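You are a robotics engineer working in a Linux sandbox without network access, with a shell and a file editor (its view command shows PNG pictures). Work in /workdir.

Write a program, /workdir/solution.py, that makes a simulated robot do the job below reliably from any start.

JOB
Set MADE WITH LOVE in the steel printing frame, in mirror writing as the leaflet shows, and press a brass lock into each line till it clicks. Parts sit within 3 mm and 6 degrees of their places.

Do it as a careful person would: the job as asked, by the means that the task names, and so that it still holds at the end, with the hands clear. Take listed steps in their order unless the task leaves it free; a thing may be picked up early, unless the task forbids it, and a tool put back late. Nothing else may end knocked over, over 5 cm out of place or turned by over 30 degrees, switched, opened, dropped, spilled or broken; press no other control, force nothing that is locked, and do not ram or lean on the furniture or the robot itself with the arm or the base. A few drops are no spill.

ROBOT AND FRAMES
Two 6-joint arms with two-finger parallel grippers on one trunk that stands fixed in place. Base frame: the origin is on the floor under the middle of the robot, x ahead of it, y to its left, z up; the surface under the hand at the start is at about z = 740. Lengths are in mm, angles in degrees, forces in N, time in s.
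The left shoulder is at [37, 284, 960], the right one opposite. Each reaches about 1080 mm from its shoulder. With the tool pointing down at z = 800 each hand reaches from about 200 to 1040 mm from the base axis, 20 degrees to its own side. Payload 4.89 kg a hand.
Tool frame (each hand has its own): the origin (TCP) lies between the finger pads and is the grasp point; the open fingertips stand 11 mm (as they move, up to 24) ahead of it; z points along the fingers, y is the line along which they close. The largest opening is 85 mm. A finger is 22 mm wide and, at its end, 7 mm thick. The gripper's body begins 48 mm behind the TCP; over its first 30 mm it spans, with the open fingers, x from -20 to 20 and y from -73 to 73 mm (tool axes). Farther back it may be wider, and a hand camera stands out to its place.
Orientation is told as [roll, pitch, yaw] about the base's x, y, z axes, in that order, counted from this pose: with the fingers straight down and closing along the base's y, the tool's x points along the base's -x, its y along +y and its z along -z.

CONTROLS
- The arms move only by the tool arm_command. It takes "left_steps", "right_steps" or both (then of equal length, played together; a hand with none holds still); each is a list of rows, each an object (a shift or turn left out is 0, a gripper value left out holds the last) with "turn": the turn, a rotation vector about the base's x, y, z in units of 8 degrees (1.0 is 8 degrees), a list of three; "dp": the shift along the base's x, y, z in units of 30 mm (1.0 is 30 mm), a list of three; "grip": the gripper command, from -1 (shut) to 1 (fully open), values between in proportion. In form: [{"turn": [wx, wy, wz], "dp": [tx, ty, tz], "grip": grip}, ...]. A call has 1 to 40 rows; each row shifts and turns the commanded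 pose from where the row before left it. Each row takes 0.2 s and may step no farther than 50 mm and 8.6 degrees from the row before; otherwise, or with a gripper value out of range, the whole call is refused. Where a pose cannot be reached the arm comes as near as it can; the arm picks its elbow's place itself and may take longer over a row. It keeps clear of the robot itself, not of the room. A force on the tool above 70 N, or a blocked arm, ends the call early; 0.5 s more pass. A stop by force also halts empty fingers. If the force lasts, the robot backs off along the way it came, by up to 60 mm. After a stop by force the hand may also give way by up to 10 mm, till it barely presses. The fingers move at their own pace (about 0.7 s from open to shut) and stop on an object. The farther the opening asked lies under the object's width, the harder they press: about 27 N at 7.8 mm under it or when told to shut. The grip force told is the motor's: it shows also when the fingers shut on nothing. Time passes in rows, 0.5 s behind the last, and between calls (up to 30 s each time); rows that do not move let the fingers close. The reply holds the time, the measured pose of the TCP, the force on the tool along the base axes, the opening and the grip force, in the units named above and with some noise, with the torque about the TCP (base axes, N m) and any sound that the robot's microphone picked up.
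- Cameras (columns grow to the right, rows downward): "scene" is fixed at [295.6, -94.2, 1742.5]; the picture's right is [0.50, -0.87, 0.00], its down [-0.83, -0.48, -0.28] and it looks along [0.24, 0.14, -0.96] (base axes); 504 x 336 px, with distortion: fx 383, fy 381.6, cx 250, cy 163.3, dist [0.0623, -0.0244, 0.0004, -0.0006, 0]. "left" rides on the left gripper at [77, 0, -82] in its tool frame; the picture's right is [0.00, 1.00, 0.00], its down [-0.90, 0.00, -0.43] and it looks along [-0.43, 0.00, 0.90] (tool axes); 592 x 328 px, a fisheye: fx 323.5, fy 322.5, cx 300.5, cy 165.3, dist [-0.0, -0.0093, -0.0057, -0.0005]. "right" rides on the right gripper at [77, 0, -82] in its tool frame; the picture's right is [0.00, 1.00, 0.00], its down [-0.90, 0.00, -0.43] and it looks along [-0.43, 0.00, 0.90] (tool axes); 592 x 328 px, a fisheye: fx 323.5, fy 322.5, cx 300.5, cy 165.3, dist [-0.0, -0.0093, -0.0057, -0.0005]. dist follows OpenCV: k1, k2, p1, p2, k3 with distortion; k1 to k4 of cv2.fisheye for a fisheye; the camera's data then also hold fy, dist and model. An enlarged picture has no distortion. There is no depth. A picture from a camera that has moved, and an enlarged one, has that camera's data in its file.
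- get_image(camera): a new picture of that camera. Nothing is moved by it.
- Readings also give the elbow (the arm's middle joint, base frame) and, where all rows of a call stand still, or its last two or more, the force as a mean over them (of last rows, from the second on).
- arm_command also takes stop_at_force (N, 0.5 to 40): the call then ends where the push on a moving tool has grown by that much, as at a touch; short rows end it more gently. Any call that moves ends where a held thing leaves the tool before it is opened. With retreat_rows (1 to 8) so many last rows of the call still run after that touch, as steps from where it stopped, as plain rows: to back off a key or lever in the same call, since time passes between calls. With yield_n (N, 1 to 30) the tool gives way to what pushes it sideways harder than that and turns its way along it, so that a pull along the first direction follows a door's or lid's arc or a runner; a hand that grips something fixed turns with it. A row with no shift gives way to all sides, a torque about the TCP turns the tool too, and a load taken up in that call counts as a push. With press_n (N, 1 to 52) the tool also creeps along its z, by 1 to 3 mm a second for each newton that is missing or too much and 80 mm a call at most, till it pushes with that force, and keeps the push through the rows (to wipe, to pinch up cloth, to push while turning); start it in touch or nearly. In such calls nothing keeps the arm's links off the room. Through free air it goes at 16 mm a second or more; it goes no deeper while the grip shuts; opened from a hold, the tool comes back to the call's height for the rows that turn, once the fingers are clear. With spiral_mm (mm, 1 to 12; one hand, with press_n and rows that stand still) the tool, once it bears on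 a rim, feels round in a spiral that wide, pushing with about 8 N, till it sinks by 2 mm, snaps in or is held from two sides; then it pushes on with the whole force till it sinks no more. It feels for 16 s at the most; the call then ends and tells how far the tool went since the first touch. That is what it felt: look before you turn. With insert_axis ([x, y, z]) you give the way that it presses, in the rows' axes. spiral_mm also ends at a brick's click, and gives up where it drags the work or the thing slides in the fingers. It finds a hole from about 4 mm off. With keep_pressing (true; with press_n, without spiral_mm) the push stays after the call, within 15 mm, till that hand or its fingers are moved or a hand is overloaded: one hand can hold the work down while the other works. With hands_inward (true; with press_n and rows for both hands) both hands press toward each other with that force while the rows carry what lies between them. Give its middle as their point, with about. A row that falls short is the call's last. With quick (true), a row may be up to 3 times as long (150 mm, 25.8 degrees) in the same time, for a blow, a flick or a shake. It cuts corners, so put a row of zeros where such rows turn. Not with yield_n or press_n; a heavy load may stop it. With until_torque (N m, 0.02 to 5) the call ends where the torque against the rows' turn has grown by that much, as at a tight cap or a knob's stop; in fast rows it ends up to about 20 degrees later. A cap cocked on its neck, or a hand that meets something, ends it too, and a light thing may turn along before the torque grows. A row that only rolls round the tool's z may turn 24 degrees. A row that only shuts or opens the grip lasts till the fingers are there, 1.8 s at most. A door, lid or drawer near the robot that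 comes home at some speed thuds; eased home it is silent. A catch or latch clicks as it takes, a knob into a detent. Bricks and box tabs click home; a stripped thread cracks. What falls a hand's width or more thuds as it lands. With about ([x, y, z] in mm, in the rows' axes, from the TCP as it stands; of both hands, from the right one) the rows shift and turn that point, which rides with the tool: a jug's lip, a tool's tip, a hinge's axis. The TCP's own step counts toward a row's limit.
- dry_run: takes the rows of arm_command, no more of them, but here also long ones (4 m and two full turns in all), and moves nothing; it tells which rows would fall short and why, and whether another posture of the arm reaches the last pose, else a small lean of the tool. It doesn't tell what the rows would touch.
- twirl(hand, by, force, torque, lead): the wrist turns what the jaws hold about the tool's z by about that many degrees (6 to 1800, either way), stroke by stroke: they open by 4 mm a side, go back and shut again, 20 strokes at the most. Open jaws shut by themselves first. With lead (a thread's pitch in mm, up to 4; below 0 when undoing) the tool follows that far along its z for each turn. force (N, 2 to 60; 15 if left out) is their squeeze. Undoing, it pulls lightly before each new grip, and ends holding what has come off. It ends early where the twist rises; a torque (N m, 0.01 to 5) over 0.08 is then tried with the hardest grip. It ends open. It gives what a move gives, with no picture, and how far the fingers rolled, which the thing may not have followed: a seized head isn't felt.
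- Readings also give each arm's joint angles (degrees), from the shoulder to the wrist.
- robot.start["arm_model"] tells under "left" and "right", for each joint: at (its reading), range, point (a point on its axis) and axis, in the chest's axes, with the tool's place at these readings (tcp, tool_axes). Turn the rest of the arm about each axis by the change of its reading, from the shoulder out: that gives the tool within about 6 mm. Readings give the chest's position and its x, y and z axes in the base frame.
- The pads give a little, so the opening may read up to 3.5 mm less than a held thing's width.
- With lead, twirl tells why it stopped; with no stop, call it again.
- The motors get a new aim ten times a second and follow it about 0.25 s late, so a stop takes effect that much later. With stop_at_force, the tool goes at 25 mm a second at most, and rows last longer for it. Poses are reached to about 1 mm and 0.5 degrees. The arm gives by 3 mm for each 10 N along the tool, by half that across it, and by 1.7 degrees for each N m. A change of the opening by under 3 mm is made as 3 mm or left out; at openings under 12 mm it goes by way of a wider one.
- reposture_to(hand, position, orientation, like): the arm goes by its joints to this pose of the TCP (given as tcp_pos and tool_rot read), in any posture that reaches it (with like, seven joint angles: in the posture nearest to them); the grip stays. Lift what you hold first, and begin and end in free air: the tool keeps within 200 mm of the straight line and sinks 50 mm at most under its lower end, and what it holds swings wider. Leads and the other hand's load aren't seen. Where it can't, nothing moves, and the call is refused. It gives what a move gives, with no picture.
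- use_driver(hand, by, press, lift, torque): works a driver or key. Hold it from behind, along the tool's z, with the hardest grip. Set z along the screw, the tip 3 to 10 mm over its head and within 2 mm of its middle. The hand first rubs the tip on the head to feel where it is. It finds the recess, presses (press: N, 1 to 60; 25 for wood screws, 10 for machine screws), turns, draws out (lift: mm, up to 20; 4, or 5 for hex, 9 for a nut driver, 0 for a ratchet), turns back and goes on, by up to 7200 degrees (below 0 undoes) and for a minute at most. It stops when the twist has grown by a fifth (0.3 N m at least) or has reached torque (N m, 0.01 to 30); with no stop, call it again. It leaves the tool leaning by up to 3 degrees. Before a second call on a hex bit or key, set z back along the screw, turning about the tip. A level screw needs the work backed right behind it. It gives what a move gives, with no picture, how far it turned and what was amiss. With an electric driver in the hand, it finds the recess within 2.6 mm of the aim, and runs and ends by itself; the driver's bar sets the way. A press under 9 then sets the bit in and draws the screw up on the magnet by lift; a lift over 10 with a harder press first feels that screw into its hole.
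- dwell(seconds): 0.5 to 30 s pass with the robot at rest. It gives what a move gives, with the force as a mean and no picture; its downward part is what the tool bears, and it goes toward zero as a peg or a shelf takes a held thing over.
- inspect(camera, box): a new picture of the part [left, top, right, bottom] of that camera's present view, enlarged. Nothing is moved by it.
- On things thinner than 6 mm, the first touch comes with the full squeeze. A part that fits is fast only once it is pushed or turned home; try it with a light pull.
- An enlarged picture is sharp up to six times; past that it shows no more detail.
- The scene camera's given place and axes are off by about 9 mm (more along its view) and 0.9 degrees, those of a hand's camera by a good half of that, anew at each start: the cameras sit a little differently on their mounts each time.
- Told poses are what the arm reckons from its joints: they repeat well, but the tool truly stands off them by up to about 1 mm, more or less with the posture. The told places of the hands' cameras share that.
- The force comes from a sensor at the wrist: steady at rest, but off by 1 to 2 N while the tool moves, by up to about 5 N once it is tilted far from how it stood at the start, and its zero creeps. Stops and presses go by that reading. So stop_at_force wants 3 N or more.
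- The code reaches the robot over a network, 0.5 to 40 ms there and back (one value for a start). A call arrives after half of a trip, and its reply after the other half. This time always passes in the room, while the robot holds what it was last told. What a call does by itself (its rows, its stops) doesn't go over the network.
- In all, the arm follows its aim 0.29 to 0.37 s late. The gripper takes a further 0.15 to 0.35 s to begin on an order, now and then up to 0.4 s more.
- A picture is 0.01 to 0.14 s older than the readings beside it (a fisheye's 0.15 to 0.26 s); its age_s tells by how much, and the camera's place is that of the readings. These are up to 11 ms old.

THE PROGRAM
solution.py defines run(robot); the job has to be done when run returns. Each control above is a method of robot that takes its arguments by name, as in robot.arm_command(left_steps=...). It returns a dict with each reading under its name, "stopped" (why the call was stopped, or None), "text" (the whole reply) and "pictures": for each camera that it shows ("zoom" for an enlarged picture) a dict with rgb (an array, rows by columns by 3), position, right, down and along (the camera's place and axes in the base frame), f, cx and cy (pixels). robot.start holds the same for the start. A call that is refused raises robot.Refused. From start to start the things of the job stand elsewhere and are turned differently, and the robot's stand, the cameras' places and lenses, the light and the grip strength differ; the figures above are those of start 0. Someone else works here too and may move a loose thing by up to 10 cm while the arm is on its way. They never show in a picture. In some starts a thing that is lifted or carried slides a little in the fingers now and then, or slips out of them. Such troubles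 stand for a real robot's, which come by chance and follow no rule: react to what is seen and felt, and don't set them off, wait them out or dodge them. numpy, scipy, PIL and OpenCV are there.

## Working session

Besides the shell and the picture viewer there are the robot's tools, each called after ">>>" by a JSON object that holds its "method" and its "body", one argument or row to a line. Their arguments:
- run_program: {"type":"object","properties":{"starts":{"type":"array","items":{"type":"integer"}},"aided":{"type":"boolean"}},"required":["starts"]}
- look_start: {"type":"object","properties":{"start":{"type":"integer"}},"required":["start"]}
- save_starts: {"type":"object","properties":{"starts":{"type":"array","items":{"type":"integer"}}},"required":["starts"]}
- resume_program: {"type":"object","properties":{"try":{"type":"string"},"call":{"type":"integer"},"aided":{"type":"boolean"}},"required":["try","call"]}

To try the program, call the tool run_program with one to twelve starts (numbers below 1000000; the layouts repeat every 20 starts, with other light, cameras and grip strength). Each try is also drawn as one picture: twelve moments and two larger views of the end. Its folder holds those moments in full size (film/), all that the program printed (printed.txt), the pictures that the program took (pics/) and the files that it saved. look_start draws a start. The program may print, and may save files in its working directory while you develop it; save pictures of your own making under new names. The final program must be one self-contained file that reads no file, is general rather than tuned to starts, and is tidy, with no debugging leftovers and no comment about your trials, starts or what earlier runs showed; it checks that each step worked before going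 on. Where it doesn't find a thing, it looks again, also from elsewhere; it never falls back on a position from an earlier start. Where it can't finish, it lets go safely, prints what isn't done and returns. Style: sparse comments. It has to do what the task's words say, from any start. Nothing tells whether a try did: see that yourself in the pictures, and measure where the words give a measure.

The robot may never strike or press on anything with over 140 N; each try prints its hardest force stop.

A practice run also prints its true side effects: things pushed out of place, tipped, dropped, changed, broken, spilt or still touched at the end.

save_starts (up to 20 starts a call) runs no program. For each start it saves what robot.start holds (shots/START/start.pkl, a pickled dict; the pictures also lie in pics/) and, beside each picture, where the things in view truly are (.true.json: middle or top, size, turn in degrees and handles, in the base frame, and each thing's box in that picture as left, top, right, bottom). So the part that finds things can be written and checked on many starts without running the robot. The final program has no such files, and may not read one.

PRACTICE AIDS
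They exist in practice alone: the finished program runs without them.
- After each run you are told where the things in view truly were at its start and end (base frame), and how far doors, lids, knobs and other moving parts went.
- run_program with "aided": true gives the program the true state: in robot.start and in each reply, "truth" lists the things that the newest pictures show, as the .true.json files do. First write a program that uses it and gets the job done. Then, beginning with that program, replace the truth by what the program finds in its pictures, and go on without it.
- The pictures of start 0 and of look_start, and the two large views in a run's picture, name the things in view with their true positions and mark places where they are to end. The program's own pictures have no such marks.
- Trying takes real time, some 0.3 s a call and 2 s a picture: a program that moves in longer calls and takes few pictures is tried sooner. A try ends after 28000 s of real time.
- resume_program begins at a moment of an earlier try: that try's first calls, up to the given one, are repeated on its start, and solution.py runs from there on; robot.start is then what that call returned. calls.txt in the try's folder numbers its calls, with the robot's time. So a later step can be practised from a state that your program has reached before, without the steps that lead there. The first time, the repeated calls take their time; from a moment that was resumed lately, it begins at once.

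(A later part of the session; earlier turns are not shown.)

```bash
cd /workdir; cat src/a_base.py src/b_parts.py
```

```text
"""Sets MADE WITH LOVE in the printing frame and presses a brass lock into each line.

Lengths are in mm and angles in degrees. A part's axes: x along the line, y toward the
letter's head, z toward the inked face. The frame's origin is the tip of its middle arrow,
and its x axis points from the lines to the arrows.
"""
import itertools
from functools import lru_cache, partial

import cv2
import numpy as np
from scipy.optimize import least_squares
from scipy.spatial import cKDTree
from scipy.spatial.transform import Rotation

HANDS = ("left", "right")
TABLE, FLOOR, PAD_TOP, FRAME_TOP, TYPE_TOP = 740.0, 746.0, 748.0, 755.0, 769.0
LINES = ("MADE", "WITH", "LOVE")
PITCH, LINE_START = 41.8, -3.0
FRAME_MIDDLE = np.array([-55.0, 0, 0])
ARROW = np.array([[0, 0, 0.3], [11.1, 7.1, 0.3], [11.1, -7.1, 0.3]])
X, Y, Z = np.eye(3)
DOWN = np.diag([-1.0, 1.0, -1.0])
CORNERS = np.array(list(itertools.product((-1, 1), repeat=3)), float)


class Trouble(Exception):
    pass


def unit(v):
    return v / np.maximum(np.linalg.norm(v, axis=-1, keepdims=True), 1e-12)


def turn(vector):
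    return Rotation.from_rotvec(vector, degrees=True).as_matrix()


def rotvec(R):
    return Rotation.from_matrix(R).as_rotvec(degrees=True)


def angle(a, b):
    return np.degrees(np.arccos(np.clip(unit(a) @ unit(b), -1, 1)))


def wrap(degrees):
    return (degrees + 180) % 360 - 180


def heading(v):
    return np.degrees(np.arctan2(v[1], v[0]))


def axes_of(vectors):
    u, _, v = np.linalg.svd(np.array(vectors).T)
    return u @ v


def sample(image, uv):
    flat = np.ascontiguousarray(uv.reshape(len(uv), -1, 2), np.float32)
    out = cv2.remap(image, flat, None, cv2.INTER_LINEAR, borderMode=cv2.BORDER_REPLICATE)
    return out.reshape(uv.shape[:-1] + image.shape[2:])


class Pose:
    def __init__(self, p, R):
        self.p, self.R = np.array(p, float), R

    def __call__(self, points):
        return np.asarray(points) @ self.R.T + self.p

    def __matmul__(self, other):
        return Pose(self(other.p), self.R @ other.R)

    def local(self, points):
        return (np.asarray(points) - self.p) @ self.R

    def inverse(self):
        return Pose(-self.p @ self.R, self.R.T)

    def shifted(self, by):
        return Pose(self.p + by, self.R)

    def near(self, other, distance, degrees):
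        return np.linalg.norm(self.p - other.p) < distance and np.linalg.norm(rotvec(self.R @ other.R.T)) < degrees


class Box:
    def __init__(self, pose, half):
        self.pose, self.half = pose, np.array(half, float)
        self.corners = pose(CORNERS * self.half)

    def nearest(self, point):
        return self.pose(np.clip(self.pose.local(point), -self.half, self.half))


# ---------------------------------------------------------------- cameras

def picture_axes(picture):
    return axes_of([picture[k] for k in ("right", "down", "along")])


def tool_pose(reading, hand):
    R = Rotation.from_euler("xyz", reading[hand + "_tool_rot"], degrees=True).as_matrix()
    return Pose(reading[hand + "_tcp_pos"], R @ DOWN)


class Camera:
    """A hand camera: its mount as told, its mount as measured, and its colour balance."""

    def __init__(self, start, hand):
        picture = start["pictures"][hand]
        self.lens = {k: v for k, v in picture.items() if k != "rgb"}
        self.size = np.array(picture["rgb"].shape[1::-1])
        self.told = tool_pose(start, hand).inverse() @ Pose(picture["position"], picture_axes(picture))
        self.mount = self.told
        self.cast = np.zeros(2, np.float32)

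    def balance(self, views):
        rgb = np.vstack([cv2.blur(v.rgb, (5, 5))[::3, ::3].reshape(-1, 3) for v in views]).astype(float)
        log = np.log(rgb[(rgb.max(1) < 225) & (rgb.min(1) > 60)] + 3)
        self.cast = np.float32(np.median(log[:, :2] - log[:, 1:], 0) - [-0.045, 0.01])


def to_pixels(lens, v):
    f = np.array([lens["f"], lens.get("fy", lens["f"])])
    if lens.get("model") == "fisheye":
        r = np.maximum(np.hypot(v[..., 0], v[..., 1]), 1e-9)
        t = np.arctan2(r, v[..., 2])
        scale = t * np.polyval([*lens["dist"][::-1], 1], t * t) / r
    else:
        scale = 1 / np.maximum(v[..., 2], 1e-3)
    return v[..., :2] * scale[..., None] * f + [lens["cx"], lens["cy"]]


class View:
    def __init__(self, picture, camera, tool, opening):
        self.rgb, self.lens, self.camera, self.opening = picture["rgb"], picture, camera, opening
        self.tool = Pose(tool.p, picture_axes(picture) @ camera.told.R.T)
        self.size = np.array(self.rgb.shape[1::-1])

    @property
    def pose(self):
        return self.tool @ self.camera.mount

    def project(self, points):
        return to_pixels(self.lens, self.pose.local(points))

    def shows(self, points, margin=0):
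        uv = self.project(points)
        return ((uv > margin) & (uv < self.size - 1 - margin)).all(-1)

    def rays(self, uv):
        lens = self.lens
        v = (np.asarray(uv, float) - [lens["cx"], lens["cy"]]) / [lens["f"], lens.get("fy", lens["f"])]
        if lens.get("model") == "fisheye":
            t = r = np.maximum(np.linalg.norm(v, axis=-1, keepdims=True), 1e-9)
            for _ in range(6):
                t = r / np.polyval([*lens["dist"][::-1], 1], t * t)
            v = v * np.tan(t) / r
        return unit(np.concatenate([v, np.ones_like(v[..., :1])], -1)) @ self.pose.R.T

    def on_level(self, uv, z):
        rays, eye = self.rays(uv), self.pose.p
        return eye + rays * (z - eye[2]) / np.minimum(rays[..., 2:], -1e-3)

    @property
    def colour(self):
        return chroma(self.rgb, self.camera.cast, 0.8)


def chroma(rgb, cast, blur):
    """Log red over green and log green over blue, with the camera's cast taken off."""
    rgb = cv2.GaussianBlur(rgb.astype(np.float32), (0, 0), blur)
    log = np.log(rgb + 3)
    return (log[..., :2] - log[..., 1:] - cast) * np.clip((255 - rgb.min(2, keepdims=True)) / 25, 0, 1)


def tip_reach(opening):
    return float(np.interp(opening, [0, 24, 40, 60, 85], [23.8, 23.8, 22.5, 19, 10.7]))


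def finger_corners(opening):
    """Corners of boxes around both pads and the links behind them, in the tool's axes."""
    gap, tip = opening / 2, tip_reach(opening)
    spans = [((-11, 11), (gap, gap + 7.5), (tip - 38, tip)),
             ((-8, 8), (gap + 7, gap + 13), (tip - 38, tip - 4)),
             ((-14, 14), (gap + 5, gap + 20), (tip - 52, tip - 26)),
             ((-18, 18), (8, gap + 35), (-45, tip - 40)),
             ((-20, 20), (0, 56 + 0.4 * gap), (-80, -42))]
    return np.array([np.array(list(itertools.product(*s))) * [1, side, 1] for s in spans for side in (-1, 1)])


# ---------------------------------------------------------------- the frame

def find_arrows(view):
    """Corners of the red triangles, in pixels."""
    a, b = np.moveaxis(view.colour, 2, 0)
    mask = ((a > 0.38) & (b < 0.15)).astype(np.uint8)
    rgb = view.rgb.astype(np.float32)
    red = rgb[..., 0] - 0.5 * (rgb[..., 1] + rgb[..., 2])
    found = []
    for contour in cv2.findContours(mask, cv2.RETR_EXTERNAL, cv2.CHAIN_APPROX_NONE)[0]:
        area = cv2.contourArea(contour)
        if area < 12:
            continue
        whole, corners = cv2.minEnclosingTriangle(contour.astype(np.float32))
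        corners = corners[:, 0].astype(float)
        if area < (0.85 if area > 150 else 0.7) * whole:
            continue
        if area > 150:
            sides = []
            for start, end in zip(corners, np.roll(corners, -1, 0)):
                out = unit(end - start)[::-1] * [1, -1]
                out *= np.sign(out @ (start - corners.mean(0)))
                points = start + np.linspace(0.2, 0.8, 15)[:, None] * (end - start)
                profile = sample(red, points[:, None] + np.linspace(-4, 4, 33)[:, None] * out)
                inner, outer = profile[:, :4].mean(), profile[:, -4:].mean()
                points += (((profile - outer) / max(inner - outer, 1)).sum(1) / 4 - 4.125)[:, None] * out
                normal = np.linalg.svd(points - points.mean(0))[2][1]
                sides.append([*normal, -normal @ points.mean(0)])
            meets = np.cross(sides, np.roll(sides, 1, 0))
            corners = meets[:, :2] / meets[:, 2:]
        found.append(corners)
    return found


ARROWS = np.array([ARROW + [0, k * PITCH, 0] for k in (1, 0, -1)])


def sight_frame(view, level=FRAME_TOP):
    """The frame's pose from three arrows in a row, and their corners in this view."""
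    marks = [(c, view.on_level(c, level)) for c in find_arrows(view)]
    marks = [m for m in marks if 7 < np.linalg.norm(m[1] - np.roll(m[1], 1, 0), axis=1).mean() < 18]
    best, least = None, 6.0
    for trio in itertools.permutations(marks, 3):
        middles = np.array([m[1].mean(0) for m in trio])
        if abs(np.linalg.norm(middles[0] - middles[2]) - 2 * PITCH) > 7:
            continue
        R = turn(Z * (heading(middles[0] - middles[2]) - 90))
        pose = Pose(middles.mean(0) - R @ ARROW.mean(0), R)
        gaps = [np.linalg.norm(pose(arrow)[:, None] - m[1], axis=2) for arrow, m in zip(ARROWS, trio)]
        error = max(g.min(1).max() for g in gaps)
        if error < least:
            least, best = error, (pose, np.array([m[0][g.argmin(1)] for m, g in zip(trio, gaps)]))
    return best


def arrows_in_place(view, frame):
    """How many of the arrows show where they belong."""
    marks = [view.on_level(corners, frame.p[2]).mean(0) for corners in find_arrows(view)]
    return sum(any(np.linalg.norm(mark - middle) < 2.5 for mark in marks) for middle in frame(ARROWS).mean(1))


def calibrate(camera, sights):
    """Fits the camera's mount and the frame's pose to views of the arrows."""
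    def place(x):
        camera.mount = camera.told @ Pose(x[:3], turn(x[3:6]))
        return Pose(x[6:9], turn(Z * x[9]))

    def residual(x):
        frame = place(x)
        errors = [(v.project(frame(ARROWS)) - corners) * 230 / v.lens["f"] for v, _, corners in sights]
        return np.r_[np.ravel(errors), x[:3] / 30, x[3:6] / 3, (x[8] - FRAME_TOP) / 1.5]

    first = sights[0][1]
    fit = least_squares(residual, np.r_[np.zeros(6), first.p, heading(first.R[:, 0])], loss="soft_l1")
    return place(fit.x), np.sqrt(np.mean(fit.fun ** 2))


# ---------------------------------------------------------------- part shapes

def mirrored(half, axis=0):
    other = [(-x, y) if axis == 0 else (x, -y) for x, y in half[::-1]]
    return half + [p for p in other if p not in half]


def oval(a, b):
    return [(a * np.cos(t), b * np.sin(t)) for t in np.radians(np.arange(0, 360, 22.5))]


H = 10.5
# Width of each block and the outline of its mirrored letter, anticlockwise, then any hole.
GLYPHS = {
    "M": (26, [mirrored([(0, -6.2), (7.5, 3), (7.5, -H), (11.5, -H), (11.5, H), (8.6, H), (0, 0)])]),
    "A": (22, [mirrored([(4.4, -5.8), (6.6, -10.8), (8.8, -10.8), (10, -9.4), (1.4, 10.7)]),
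               [(0, 4), (2.6, -1.8), (-2.6, -1.8)]]),
    "D": (20, [mirrored([(8.3, H), (1, H), (-3.4, 9.2), (-6.9, 5.3), (-8.2, 0)], 1),
               mirrored([(-4.1, 0), (-3.3, 3.2), (-1.3, 5.6), (1.5, 6.5), (4.3, 6.5)], 1)]),
    "E": (18, [mirrored([(7.5, H), (-7.5, H), (-7.5, 6.5), (3.5, 6.5), (3.5, 2), (-5.3, 2)], 1)]),
    "W": (30, [mirrored([(0, 0.3), (4.2, -H), (7.8, -H), (14, 9.7), (12.8, 10.7), (10, 10.7), (6.1, -2.7), (1.3, 8)])]),
    "I": (12, [mirrored([(2, -H), (2, H)])]),
    "T": (20, [mirrored([(2, -H), (2, 6.5), (8.8, 6.5), (8.8, H)])]),
    "H": (24, [mirrored([(6.2, -2), (6.2, -H), (10.2, -H), (10.2, H), (6.2, H), (6.2, 2)])]),
    "L": (17, [[(7.1, -H), (7.1, H), (3.1, H), (3.1, -6.5), (-7.1, -6.5), (-7.1, -H)]]),
    "O": (26, [oval(11.9, 10.7), oval(7.8, 6.6)[::-1]]),
    "V": (24, [mirrored([(1.3, -10.7), (11.1, 9.3), (9.7, 10.8), (7.5, 10.8), (0, -4)])]),
    "F": (16, [[(6.5, -H), (6.5, H), (-6.5, H), (-6.5, 6.5), (2.5, 6.5), (2.5, 2), (-4.7, 2), (-4.7, -2), (2.5, -2),
                (2.5, -H)]]),
    "N": (22, [[(9.4, -H), (9.4, H), (6.2, H), (-5.4, -3.3), (-5.4, H), (-9.4, H), (-9.4, -H), (-6.2, -H), (5.4, 3.3),
                (5.4, -H)]]),
}
LOCK, RELIEF = "lock", 3.0
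BODY, INK = 1, 2


class Shape:
    """A box with a raised letter, and points along its edges with the faces that meet there."""

    def __init__(self, name):
        self.name = name
        width, outlines = GLYPHS.get(name, (16, []))
        self.half = np.array([width / 2, 12, 9.5 if name == LOCK else 10])
        self.corners, self.rounding = CORNERS * self.half, 1.2 if name == LOCK else 0.8
        self.outlines = [np.c_[o, np.full(len(o), self.half[2])] for o in outlines]
        self.extremes = np.vstack([self.corners] + [o + Z * RELIEF for o in self.outlines])
        # Turns that leave the part as good as before, and those that only leave its look.
        self.same = [np.eye(3)] + [turn(180 * Z)] * (name in ("I", "H", "O", "N", LOCK))
        self.alike = self.same + [turn(180 * X), turn(180 * Y)] * (name == LOCK)
        edges = []
        for along, a, b in ((X, Y, Z), (Y, Z, X), (Z, X, Y)):
            for i, j, t in itertools.product((-1, 1), (-1, 1), np.linspace(-0.84, 0.84, 8)):
                edges.append(((i * a + j * b + t * along) * self.half, along, i * a, j * b, [BODY] * 3))
        for outline in self.outlines:
            for start, end in zip(outline, np.roll(outline, -1, 0)):
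                count, along = int(np.linalg.norm(end - start) / 2.6 + 0.3), unit(end - start)
                for t in (np.arange(count) + 0.5) / max(count, 1):
                    for rise, face in ((RELIEF, Z), (0, -Z)):
                        edges.append((start + t * (end - start) + Z * rise, along, np.cross(along, Z), face, [INK] * 3))
        self.points, self.along, self.face1, self.face2, material = map(np.array, zip(*edges))
        self.material = material[:, 0]

    def draw(self, project, from_above, size):
        image = np.zeros((size, size), np.uint8)

        def pixels(points):
            return np.round(np.clip(project(points), -2000, 2000) * 16).astype(np.int32)

        def body():
            cv2.fillConvexPoly(image, cv2.convexHull(pixels(self.corners)), BODY, shift=4)

        if from_above:
            body()
        if self.outlines:
            low, high = ([pixels(o + Z * rise) for o in self.outlines] for rise in (0, RELIEF))
            cv2.fillPoly(image, high, INK, shift=4)
            for a, b in zip(low, high):
                for wall in np.stack([a, np.roll(a, 1, 0), np.roll(b, 1, 0), b], 1):
                    cv2.fillConvexPoly(image, wall, INK, shift=4)
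        if not from_above:
            body()
        return image

    def between(self, R1, R2):
        return min(np.linalg.norm(rotvec(R1 @ same @ R2.T)) for same in self.alike)


SHAPES = {name: Shape(name) for name in [*GLYPHS, LOCK]}


# ---------------------------------------------------------------- fitting parts to pictures

def ramp(value, low, high):
    return np.clip((value - low) / (high - low), 0, 1)


def materials(colour):
    """How much each pixel looks like any part at all, like ink, and like brass."""
    a, b = colour[..., 0], colour[..., 1]
    ink = ramp(a - 0.7 * b, 0.09, 0.19) * ramp(a, 0.03, 0.1)
    return np.maximum(ink, ramp(0.55 * a + 0.83 * b, 0.09, 0.2)), ink, ramp(b - 1.5 * a, 0.12, 0.3)


def facing(direction):
    """Axes whose z is this direction."""
    z = unit(direction)
    x = unit(np.cross(Y if abs(z[1]) < 0.9 else X, z))
    return np.array([x, np.cross(z, x), z]).T


RADII = np.arange(1.5, 22, 1.5)
RING = RADII[:, None, None] * np.stack([f(np.linspace(0, 2 * np.pi, 64, endpoint=False)) for f in (np.cos, np.sin)], -1)


def ring_spectrum(layers, centre, scale):
    rings = np.array([sample(cv2.GaussianBlur(layer.astype(np.float32), (0, 0), 0.8 * scale), centre + RING * scale)
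                      * weight for layer, weight in zip(layers, (1, 1.3))]) * np.sqrt(RADII)[:, None]
    return np.fft.rfft(rings.reshape(-1, 64)).astype(np.complex64), (rings ** 2).sum()


def centroid(weights):
    m = cv2.moments(weights.astype(np.float32))
    return np.array([m["m10"], m["m01"]]) / max(m["m00"], 1e-6)


@lru_cache(None)
def templates(name):
    """The part's look from all sides, in a form that is matched at every roll at once."""
    shape, count, entries = SHAPES[name], 300, []
    for k in range(count):
        z, t = 1 - (2 * k + 1) / count, k * np.pi * (3 - np.sqrt(5))
        R = facing(np.array([np.sqrt(1 - z * z) * np.cos(t), np.sqrt(1 - z * z) * np.sin(t), z]))
        image = shape.draw(lambda p: (p @ R)[:, :2] * 2 + 48, z < 0, 96)
        middle = centroid(image > 0)
        entries.append((*ring_spectrum([image > 0, image == INK], middle, 2), R.T, (middle - 48) / 2))
    return [np.array(column) for column in zip(*entries)]


class Patch:
    """The piece of a view around a point, seen head-on at a fixed scale."""
    SIZE, SCALE = 180, 3.0

    def __init__(self, view, point, others=(), frame=(), seated=()):
        self.view, self.eye = view, view.pose.p
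        self.range = np.linalg.norm(point - self.eye)
        self.pose = Pose(self.eye, facing(point - self.eye))
        self.middle = (self.SIZE - 1) / 2
        fine = (np.arange(2 * self.SIZE) - 0.5) / 2
        points = self.at(np.stack(np.meshgrid(fine, fine), -1))
        rgb = cv2.resize(sample(view.rgb, view.project(points)).astype(np.float32), None, fx=0.5, fy=0.5,
                         interpolation=cv2.INTER_AREA)
        self.rgb = rgb
        self.log = np.log(rgb + 8)
        self.solid, self.ink, self.brass = materials(chroma(rgb, view.camera.cast, 0.6))
        nearer = [box.corners for box in (*others, *frame) if (point - box.nearest(point)) @ self.pose.R[:, 2] > 2]
        self.valid = view.shows(points[::2, ::2]) * self.beside([*view.tool(finger_corners(view.opening)), *nearer])
        self.own = self.valid * np.maximum(self.beside([box.corners for box in others]), self.covering(seated))
        self.layers = np.dstack([self.solid, self.ink, self.valid])

    def beside(self, boxes):
        free = np.ones((self.SIZE, self.SIZE), np.float32)
        for corners in boxes:
            if self.pose.local(corners)[:, 2].min() > 5:
                cv2.fillConvexPoly(free, cv2.convexHull(self.project(corners).astype(np.int32)), 0)
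        return free

    def covering(self, seated):
        """Where something hides these parts, whose poses are well known."""
        expected = np.zeros((self.SIZE, self.SIZE), np.uint8)
        for fit in sorted(seated, key=lambda fit: -np.linalg.norm(fit.pose.p - self.eye)):
            image = self.render(fit.shape, fit.pose)
            expected = np.where(image, image, expected)
        seen = np.where(self.ink > 0.5, INK, BODY)
        odd = ((seen != expected) & (self.solid > 0.6)).astype(np.uint8)
        odd = cv2.morphologyEx(odd, cv2.MORPH_OPEN, np.ones((7, 7)))
        odd = cv2.morphologyEx(odd, cv2.MORPH_CLOSE, cv2.getStructuringElement(cv2.MORPH_ELLIPSE, (33, 33)))
        return odd * (expected > 0)

    def at(self, uv):
        flat = (uv - self.middle) / self.SCALE
        return self.pose(np.concatenate([flat, np.full_like(flat[..., :1], self.range)], -1))

    def project(self, points):
        v = self.pose.local(points)
        return v[..., :2] / v[..., 2:] * self.range * self.SCALE + self.middle

    def render(self, shape, pose):
        return shape.draw(lambda p: self.project(pose(p)), pose.local(self.eye)[2] > shape.half[2], self.SIZE)

    def blob(self):
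        """The outline, filled in, of the thing nearest to the middle."""
        mask = cv2.morphologyEx((self.solid * self.own > 0.5).astype(np.uint8), cv2.MORPH_CLOSE, np.ones((5, 5)))
        filled = np.zeros_like(mask)
        cv2.drawContours(filled, cv2.findContours(mask, cv2.RETR_EXTERNAL, cv2.CHAIN_APPROX_NONE)[0], -1, 1, -1)
        filled = cv2.morphologyEx(filled, cv2.MORPH_OPEN, np.ones((7, 7)))
        count, labels, stats, _ = cv2.connectedComponentsWithStats(filled)
        grid = np.stack(np.meshgrid(*[np.arange(self.SIZE)] * 2), -1)
        near = np.linalg.norm(grid - self.middle, axis=2) < 14 * self.SCALE
        votes = np.bincount(labels[near], minlength=count)
        if count < 2 or votes[1:].max() < 25 * self.SCALE ** 2:
            return None
        whole, centre = labels == 1 + votes[1:].argmax(), np.full(2, self.middle)
        for _ in range(8):
            blob = whole & (np.linalg.norm(grid - centre, axis=2) < 21.5 * self.SCALE)
            centre = centroid(blob)
        return blob if blob.any() else None

    def guesses(self, names, count):
        """Likely parts and poses, by their templates."""
        blob = self.blob()
        if blob is None:
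            return []
        centre = centroid(blob)
        spectrum, _ = ring_spectrum([blob, blob * self.ink], centre, self.SCALE)
        found = []
        for name in names:
            spectra, energy, axes, middles = templates(name)
            cost = energy[:, None] - 2 * np.fft.irfft(np.einsum("krf,rf->kf", spectra.conj(), spectrum))
            chosen = []
            for index in np.argsort(cost, axis=None)[:60]:
                k, roll = divmod(index, 64)
                R = self.pose.R @ turn(Z * roll * 360 / 64)
                if all(np.trace(R @ axes[k] @ same @ other.T) < 2.7 for other in chosen for same in SHAPES[name].alike):
                    chosen.append(R @ axes[k])
                    found.append((cost[k, roll], name, Pose(self.at(centre) - R[:, :2] @ middles[k], chosen[-1])))
                if len(chosen) >= max(2, count // len(names)):
                    break
        return [Fit(name, pose) for _, name, pose in sorted(found, key=lambda f: f[0])[:count]]

    def edges(self, shape, pose, reach):
        """Visible edge points, the way across each edge, how far off it is seen, and how clearly."""
        eye = pose.local(self.eye)
        sight = eye - shape.points
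        front1, front2 = ((unit(sight) * face).sum(1) for face in (shape.face1, shape.face2))
        crease = (np.minimum(front1, front2) > 0.12) & (shape.material == BODY)
        keep = crease | (front1 * front2 < 0)
        across = unit(np.cross(shape.along, sight))
        across *= np.sign((across * (shape.face1 + shape.face2)).sum(1))[:, None]
        corner = shape.face1 + shape.face2
        bulge = np.where(crease[:, None], unit(corner), across) - corner
        points = shape.points + shape.rounding * bulge * (shape.material == BODY)[:, None]
        points, across = pose(points[keep]), across[keep] @ pose.R.T
        material, crease = shape.material[keep], crease[keep]
        uv = self.project(points[:, None] + np.array([-0.6, 0.9])[:, None] * across[:, None])
        uv = np.clip(np.round(uv), 0, self.SIZE - 1).astype(int)
        inside, outside = self.render(shape, pose)[uv[..., 1], uv[..., 0]].T
        keep = (inside == material) & np.where(crease, outside == BODY, outside < material)
        points, across, material, crease = points[keep], across[keep], material[keep], crease[keep]
        if not len(points):
            return points, across, np.zeros(0), np.zeros(0)
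        step = 1 / 3
        steps = np.arange(-round(reach / step) - 3, round(reach / step) + 4) * step
        uv = self.project(points[:, None] + steps[:, None] * across[:, None])
        layers, log = sample(self.layers, uv), sample(self.log, uv)
        member = np.where((material == INK)[:, None], layers[..., 1], layers[..., 0])
        drop = (member[:, :-6] + member[:, 1:-5] - member[:, 5:-1] - member[:, 6:]) / 2
        change = log[:, 4:-2] - log[:, 2:-4]
        change = np.abs(change.mean(2)) + 2 * change.std(2)
        strength = np.where(crease[:, None], 0.6, 0.35 + 0.65 * drop) * change / (change + 0.12)
        offsets = steps[3:-3]
        best = (strength * (1 - 0.4 * (offsets / reach) ** 2)).argmax(1)
        rows = np.arange(len(best))
        left, peak, right = (change[rows, np.clip(best + k, 0, len(offsets) - 1)] for k in (-1, 0, 1))
        fine = np.clip((left - right) / np.minimum(2 * (left - 2 * peak + right), -1e-6), -0.5, 0.5)
        seen = layers[rows, best + 3, 2] > 0.99
        offset, clarity = offsets[best] + fine * step, np.maximum(strength[rows, best], 0)
        return points[seen], across[seen], offset[seen], clarity[seen]

    def mismatch(self, shape, pose):
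        """Area in square mm where the picture's materials differ from the part's."""
        image = self.render(shape, pose)
        solid = (image > 0).astype(np.uint8)
        near = cv2.dilate(solid, np.ones((17, 17)))
        glare, lit = self.rgb.min(2) > 200, ramp(self.rgb.max(2), 0, 40)
        wrong = np.abs(solid - self.solid) * np.where(solid, ~glare, 0.6) + 1.5 * np.abs((image == INK) - self.ink)
        return (wrong * near * lit * np.where(solid, self.valid, self.own)).sum() / self.SCALE ** 2


class Fit:
    """A part's name and pose, and how badly they explain the pictures."""

    def __init__(self, name, pose):
        self.name, self.shape, self.pose = name, SHAPES[name], pose
        self.cost, self.support, self.patches = np.inf, 0, []
        self.sure = self.placed = False

    def refine(self, patches, reaches, pull=None):
        """Moves the pose onto the edges in the pictures; pull gives further equations."""
        for reach in reaches:
            points, across, offset, strength = map(np.concatenate, zip(
                *[patch.edges(self.shape, self.pose, reach) for patch in patches]))
            rows = np.c_[across, np.cross(points - self.pose.p, across) * np.pi / 180]
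            more, wanted = pull(self) if pull else (np.zeros((0, 6)), np.zeros(0))
            step = np.zeros(6)
            for _ in range(3):
                weighted = rows.T * strength / (1 + ((offset - rows @ step) / (0.4 * reach)) ** 2)
                step = np.linalg.solve(weighted @ rows + more.T @ more + np.diag([0.03] * 3 + [0.004] * 3),
                                       weighted @ offset + more.T @ wanted)
            self.pose = Pose(self.pose.p + step[:3], turn(step[3:]) @ self.pose.R)
        near = np.exp(-((offset - rows @ step) / 0.5) ** 2)
        self.support = (near * ramp(strength, 0.05, 0.35)).sum() / max(len(near), 30)
        self.cost = np.mean([patch.mismatch(self.shape, self.pose) for patch in patches]) + 100 * (1 - self.support)
        self.patches = patches
        return self

    @property
    def bottom(self):
        return self.pose(self.shape.extremes)[:, 2].min()

    @property
    def tilt(self):
        return angle(self.pose.R[:, 2], Z)

    @property
    def read(self):
        """Whether a picture shows the inked face."""
        return self.name == LOCK or any(angle(self.pose.local(patch.eye), Z) < 66 for patch in self.patches)

    @property
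    def box(self):
        low, high = self.shape.extremes.min(0), self.shape.extremes.max(0)
        return Box(Pose(self.pose((low + high) / 2), self.pose.R), (high - low) / 2)

    def face(self, direction):
        """Takes that one of the poses of the same look whose top points most this way."""
        choices = [self.pose.R @ R for R in self.shape.alike]
        self.pose = Pose(self.pose.p, max(choices, key=lambda R: R[:, 2] @ direction))

    def level(self):
        """Sets a part that is nearly flat on a face quite flat."""
        up = max([*self.pose.R.T, *-self.pose.R.T], key=lambda axis: axis[2])
        if angle(up, Z) < 4:
            self.pose = Pose(self.pose.p, turn(np.degrees(np.cross(up, Z))) @ self.pose.R)

    def differs(self, other):
        return self.name != other.name or self.shape.between(self.pose.R, other.pose.R) > 25


def resting(fit):
    """Draws a part down or up toward the heights at which things lie."""
    gap = np.clip(fit.bottom, TABLE, TYPE_TOP) - fit.bottom
    weight = 0.5 if gap else 0.02
    return np.r_[Z, 0, 0, 0][None] * weight, np.array([gap * weight])


def held_to(pose, weights):
    """Equations that keep a fit near a pose: weights for shifts along its axes, then for turns about them."""
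    rows = np.kron(np.eye(2), pose.R.T) * np.array(weights)[:, None]
    return lambda fit: (rows, rows @ np.r_[pose.p - fit.pose.p, rotvec(pose.R @ fit.pose.R.T)])


def recognise(patches, known=()):
    """The fits that explain these patches of one part, best first."""
    blobs = [(patch, blob) for patch in patches for blob in [patch.blob()] if blob is not None]
    if not blobs:
        return []
    brass = np.mean([patch.brass[blob].mean() for patch, blob in blobs]) > 0.25
    names = [LOCK] if brass else list(GLYPHS)
    fits = [Fit(f.name, f.pose) for f in known if f.name in names]
    for patch in patches[-1:] if fits else patches:
        fits += patch.guesses(names, 6 if brass else 16)
    fits = sorted((f.refine(patches, (3, 2.4, 1.7), resting) for f in fits), key=lambda f: f.cost)[:10]
    distinct = []
    for fit in sorted((f.refine(patches, (2, 1.4, 1, 1), resting) for f in fits), key=lambda f: f.cost):
        if all(fit.differs(other) for other in distinct):
            distinct.append(fit)
    return distinct
```

```bash
cd /workdir; cat src/c_hand.py src/d_scene.py
```

```text
# ---------------------------------------------------------------- arms

def ground(level):
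    return Box(Pose([600, 0, level - 100], np.eye(3)), [2000, 2000, 100])


def hand_outline(opening, shut=None):
    """Corners of boxes around the hand and wrist, for the fingers' whole way from opening to shut."""
    fingers = finger_corners(opening)
    if shut is not None:
        fingers = np.concatenate([fingers, finger_corners(shut)], 1)
    rest = [((-38, 38), (-40, 40), (-200, -78)),
            ((-55, 95), (-20, 20), (-124, -78)),
            ((-58, 58), (-58, 58), (-290, -195))]
    return [*fingers, *(np.array(list(itertools.product(*span))) for span in rest)]


def clearance(tools, outline, obstacles):
    """For each pose of the tool, the least gap between its boxes and the obstacles (separating axes)."""
    low, high = (np.array([f(corners, 0) for corners in outline]) for f in (np.min, np.max))
    p, R = np.array([t.p for t in tools]), np.array([t.R for t in tools])
    least = np.full(len(tools), np.inf)
    for box in obstacles:
        sides, centre = box.pose.R.T @ R, np.einsum("ni,nij->nj", box.pose.p - p, R)
        crossed = np.cross(sides[:, :, None], np.eye(3)).reshape(-1, 9, 3) + 1e-6
        axes = unit(np.concatenate([sides, crossed, np.broadcast_to(np.eye(3), sides.shape)], 1))
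        apart = np.abs(axes @ centre[..., None] - axes @ (low + high).T / 2) - np.abs(axes) @ (high - low).T / 2
        apart -= (np.abs(axes @ sides.transpose(0, 2, 1)) @ box.half)[..., None]
        least = np.minimum(least, apart.max(1).min(1))
    return least


def room(tools, opening, shut, obstacles, level):
    """The hand's clearance in these poses; its upper parts count as 6 mm nearer than they are."""
    outline = hand_outline(opening, shut)
    return np.minimum(clearance(tools, outline[:6], [ground(level), *obstacles]),
                      clearance(tools, outline[6:], [ground(PAD_TOP), *obstacles]) - 6)


class Kinematics:
    def __init__(self, start, side):
        model, chest = start["arm_model"][side], Pose(start["chest position"], axes_of(start["chest axes"]))
        used = np.linalg.norm(model["axis"], axis=1) > 0.5
        self.rest, self.limits, points, axes = (np.array(model[k])[used] for k in ("at", "range", "point", "axis"))
        self.points, self.axes = chest(points), unit(axes) @ chest.R.T
        self.tool = chest @ Pose(model["tcp"], axes_of(model["tool_axes"]))
        self.low, self.high = np.array([-np.inf, -460, TABLE + 105]), np.array([860, 460, np.inf])
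        self.other_hand, self.barred = np.full(3, np.inf), []

    def forward(self, joints):
        pose, points, axes = Pose(np.zeros(3), np.eye(3)), [], []
        for point, axis, R in zip(self.points, self.axes, turn(self.axes * (joints - self.rest)[:, None])):
            points.append(pose(point))
            axes.append(pose.R @ axis)
            pose = pose @ Pose(point - R @ point, R)
        return pose @ self.tool, np.array(points), np.array(axes)

    def solve(self, target):
        """Joint angles that come nearest to the target, and whether they reach it with room to spare."""
        joints = self.rest.copy()
        for _ in range(25):
            pose, points, axes = self.forward(joints)
            error = np.r_[target.p - pose.p, 300 * (target.R[:, 2] - pose.R[:, 2])]
            if np.linalg.norm(error) < 0.05:
                break
            rates = np.radians(np.c_[np.cross(axes, pose.p - points), 300 * np.cross(axes, pose.R[:, 2])])[:5]
            step = np.linalg.solve(rates @ rates.T + 0.02 * np.eye(5), rates @ error)
            joints[:5] += step * 20 / max(20, np.abs(step).max())
        twist = heading(pose.R.T @ target.R[:, 0]) * np.sign(axes[5] @ pose.R[:, 2])
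        joints[5] = wrap(joints[5] + twist)
        spare = np.minimum(joints - self.limits[:, 0], self.limits[:, 1] - joints)
        inside = (points[3:] > self.low).all() and (points[3:] < self.high).all()
        apart = np.linalg.norm((np.vstack([points[3:], target.p]) - self.other_hand)[:, :2], axis=1).min() > 200
        return joints, np.linalg.norm(error) < 1 and (spare > [10, 10, 15, 10, 10, 6]).all() and inside and apart

    def reaches(self, *targets):
        barred = any(target.near(pose, 30, 20) for target in targets for pose in self.barred)
        return not barred and all(self.solve(target)[1] for target in targets)

    def path(self, poses, pace):
        """Straight lines through the poses, turning the way that the joints can, in steps of one row."""
        path, joints = [poses[0]], [self.solve(pose)[0] for pose in poses]
        for start, end, first, last in zip(poses, poses[1:], joints, joints[1:]):
            turns = [self.forward(q)[0].R for q in np.linspace(first, last, 9)]
            sweep = 8 * max(np.linalg.norm(rotvec(b @ a.T)) for a, b in zip(turns, turns[1:]))
            count = int(max(np.linalg.norm(end.p - start.p) / pace, sweep / 8)) + 1
            for t in np.arange(1, count) / count:
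                path.append(Pose(start.p + t * (end.p - start.p), self.forward(first + t * (last - first))[0].R))
            path.append(end)
        return path


class Hand:
    def __init__(self, robot, side):
        self.robot, self.side, self.state = robot, side, robot.start
        self.sign = 1 if side == "left" else -1
        self.arm, self.camera = Kinematics(robot.start, side), Camera(robot.start, side)
        self.load, self.held_width, self.shut, self.clicked = None, 0, False, False

    @property
    def tool(self):
        return tool_pose(self.state, self.side)

    @property
    def opening(self):
        return self.state[self.side + "_width"]

    def play(self, rows, **options):
        """Plays rows until they end or are stopped; tells why they were stopped."""
        for first in range(0, len(rows), 40):
            self.state = self.robot.arm_command(**{self.side + "_steps": rows[first:first + 40]}, **options)
            self.clicked |= any(sound in str(self.state.get("heard")) for sound in ("snap", "click"))
            if self.state["stopped"]:
                break
        return self.state["stopped"]

    def move(self, *poses, pace, **options):
        path = self.arm.path([self.tool, *poses], pace)
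        rows = [{"dp": ((b.p - a.p) / 30).tolist(), "turn": (rotvec(b.R @ a.R.T) / 8).tolist()}
                for a, b in zip(path, path[1:])]
        stopped = self.play(rows + [{}] * 2, **options)
        if self.load and not self.holds():
            raise Trouble(f"the {self.load.name} has slipped out of the fingers")
        return stopped

    def go(self, *poses, pace=40):
        """A move through free air that has to arrive."""
        for way in (poses, poses[-1:]):
            stopped = self.move(*way, pace=pace)
            if stopped:
                break
            if self.tool.near(poses[-1], 2.5, 2):
                return
        self.arm.barred.append(poses[-1])
        raise Trouble(f"the {self.side} arm did not arrive ({stopped or 'out of reach'})")

    def feel(self, target, force, pace):
        """A slow move that ends at a touch; tells whether it did."""
        return bool(self.move(target, pace=pace, stop_at_force=force))

    def holds(self):
        return self.load is not None and -5 < self.opening - self.held_width < 2

    def travel(self, target, obstacles):
        """Goes to the target by the lowest way that keeps clear of the obstacles."""
        start, outline, ways = self.tool, hand_outline(self.opening), []
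        if self.load:
            outline.append(self.load.pose(self.load.shape.extremes))
        wanted = min(12, *clearance([start, target], outline, obstacles) - 1)
        for lift, back in ((None, 0), (0, 0), (30, 0), (20, 50), (80, 0), (60, 110), (150, 170)):
            level = max(start.p[2], target.p[2]) + (lift or 0)
            vias = [] if lift is None else [Pose([q.p[0] - back, q.p[1], level], q.R) for q in (start, target)]
            gap = clearance(self.arm.path([start, *vias, target], 10), outline, obstacles).min()
            ways.append((gap, vias))
            if gap >= wanted:
                break
        gap, vias = max(ways, key=lambda way: way[0])
        if gap < min(0, wanted):
            raise Trouble("there is no free way for the hand")
        self.go(*vias, target, pace=30 if self.load else 45)

    def grip(self, opening):
        self.shut = opening == 0
        self.play([{"grip": min(opening, 85) / 42.5 - 1}])

    def view(self, point=None, radius=None):
        """A whole picture, or an enlarged one of the surroundings of a point."""
        if point is None:
            picture = self.robot.get_image(camera=self.side)["pictures"][self.side]
        else:
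            seen = (self.tool @ self.camera.mount).local(point)
            size, half = self.camera.size, self.camera.lens["f"] * np.arctan(radius / np.linalg.norm(seen))
            middle = np.clip(to_pixels(self.camera.lens, seen), 0, size)
            box = np.r_[np.maximum(middle - half, 0), np.minimum(middle + half, size)]
            picture = self.robot.inspect(camera=self.side, box=[int(v) for v in box])["pictures"]["zoom"]
        return View(picture, self.camera, self.tool, self.opening)

    def aimed(self, point, distance, yaw, pitch, right=0.0, up=0.1):
        """The tool's pose from which the camera sees the point that far from the picture's middle."""
        R = turn(Z * yaw) @ turn(Y * pitch) @ DOWN
        return Pose(point - R @ self.camera.mount(distance * unit(np.array([right, -up, 1]))), R)


# ---------------------------------------------------------------- the table from above

CELL = 2.0
GRID = np.stack(np.meshgrid(np.arange(260, 940, CELL), np.arange(-620, 640, CELL), indexing="ij"), -1)


def disc(diameter):
    return cv2.getStructuringElement(cv2.MORPH_ELLIPSE, (int(diameter / CELL) | 1,) * 2)


def open_view(view):
    """Which pixels the fingers leave free."""
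    free = np.ones(view.rgb.shape[:2], np.uint8)
    for corners in view.tool(finger_corners(view.opening)):
        cv2.fillConvexPoly(free, cv2.convexHull(view.project(corners).astype(np.int32)), 0)
    return cv2.erode(free, np.ones((13, 13)), borderValue=0)


def from_above(view, image, level, leaflet=None):
    """The image laid onto the grid at this level, and how much each cell of it counts."""
    points, eye = np.dstack([GRID, np.full(GRID.shape[:2], level)]), view.pose.p
    uv = view.project(points)
    weight = sample(open_view(view), uv) * ramp(unit(eye - points)[..., 2], 0.55, 0.85)
    if leaflet:
        start, way = leaflet.pose.local(eye), (points - eye) @ leaflet.pose.R + 1e-9
        enter, leave = np.sort([(side * leaflet.half - start) / way for side in (-1, 1)], axis=0)
        weight *= enter.max(2) > np.minimum(leave.min(2), 1)
    return sample(image, uv), weight.astype(np.float32)


def top_maps(views, leaflet):
    """How much each cell looks like a small wooden or brass thing, and how far from plain its surroundings are."""
    total = seen = 0
    for view in views:
        shade = np.log(cv2.GaussianBlur(view.rgb.mean(2).astype(np.float32), (0, 0), 1.2) + 8)
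        slope = np.hypot(*np.gradient(shade))
        layers, weight = from_above(view, np.dstack([materials(view.colour)[0], slope]), 756.0, leaflet)
        total, seen = total + layers * weight[..., None], seen + weight
    solid, slope = np.moveaxis(total / (seen[..., None] + 0.05), 2, 0)
    large = cv2.morphologyEx((solid > 0.4).astype(np.uint8), cv2.MORPH_OPEN, disc(46))
    uneven = cv2.dilate(np.where(large | (seen < 0.3), 1, slope).astype(np.float32), disc(56))
    return solid * (1 - cv2.dilate(large, disc(18))), uneven


def footprints(outlines, margin):
    covered = np.zeros(GRID.shape[:2], np.uint8)
    for points in outlines:
        cells = np.round((points[:, :2] - GRID[0, 0]) / CELL).astype(np.int32)
        cv2.fillConvexPoly(covered, cv2.convexHull(cells[:, ::-1]), 1)
    return cv2.dilate(covered, disc(2 * margin))


def blobs(solid):
    score = cv2.GaussianBlur(solid, (0, 0), 6 / CELL)
    return [np.r_[xy, 758.0] for xy in GRID[(score > 0.27) & (score == cv2.dilate(score, disc(24)))]]


def arrow_rows(views):
    """Middles of three red marks in a row at the lines' pitch, the most often seen first."""
    rows = []
    for view in views:
        a, b = np.moveaxis(view.colour, 2, 0)
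        _, _, stats, centres = cv2.connectedComponentsWithStats(((a - 0.7 * b > 0.3) & (b < 0.15)) * open_view(view))
        marks = view.on_level(centres[1:][stats[1:, 4] > 3], FRAME_TOP)
        for middle in marks:
            near = marks[np.abs(np.linalg.norm(marks - middle, axis=1) - PITCH) < 4.5]
            rows += [middle for ends in itertools.combinations(near, 2) if np.linalg.norm(sum(ends) - 2 * middle) < 5]
    found = []
    for row in sorted(rows, key=lambda row: -sum(np.linalg.norm(row - other) < 15 for other in rows)):
        if all(np.linalg.norm(row - other) > 25 for other in found):
            found.append(row)
    return found


def find_leaflet(views):
    """A box behind the standing leaflet's face, from print that is matched between views."""
    sift, features, points = cv2.SIFT_create(contrastThreshold=0.015), [], []
    for view in views:
        keys, looks = sift.detectAndCompute(cv2.cvtColor(view.rgb, cv2.COLOR_RGB2GRAY), open_view(view))
        if len(keys) > 2:
            features.append((view.pose.p, view.rays([key.pt for key in keys]), looks))
    for (eye1, rays1, looks1), (eye2, rays2, looks2) in itertools.combinations(features, 2):
        for best, second in cv2.BFMatcher().knnMatch(looks1, looks2, k=2):
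            one, other = rays1[best.queryIdx], rays2[best.trainIdx]
            if best.distance < 0.85 * second.distance and angle(one, other) > 12:
                far, _, miss = np.linalg.solve(np.c_[one, -other, unit(np.cross(one, other))], eye2 - eye1)
                if far > 0 and abs(miss) < 3:
                    points.append(eye1 + far * one)
    points = np.reshape(points, (-1, 3))
    points = points[(points[:, 2] > TABLE + 10) & (points[:, 2] < TABLE + 400)]
    high, on = points[points[:, 2] > TABLE + 45], np.zeros(len(points), bool)
    if len(high) < 12:
        return None
    for a, b, c in high[np.random.default_rng(0).integers(len(high), size=(600, 3))]:
        normal = unit(np.cross(b - a, c - a))
        near = np.abs((points - a) @ normal) < 4
        if 0.05 < abs(normal[2]) < 0.85 and near.sum() > on.sum():
            on = near
    if on.sum() < 20:
        return None
    for _ in range(3):
        middle = points[on].mean(0)
        normal = np.linalg.svd(points[on] - middle, full_matrices=False)[2][2]
        on = np.abs((points - middle) @ normal) < 4
    normal *= np.sign(normal[2])
    along = unit(np.cross(Z, normal))
    face = Pose(middle, np.c_[along, np.cross(normal, along), normal])
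    spread = face.local(points[on])
    spread = spread[cKDTree(spread).query(spread, k=6)[0][:, -1] < 45]
    low = np.array([spread[:, 0].min() - 42, (TABLE - 30 - middle[2]) / face.R[2, 1], -60])
    high = np.array([spread[:, 0].max() + 42, spread[:, 1].max() + 120, 0])
    return Box(Pose(face((low + high) / 2), face.R), (high - low) / 2)
```

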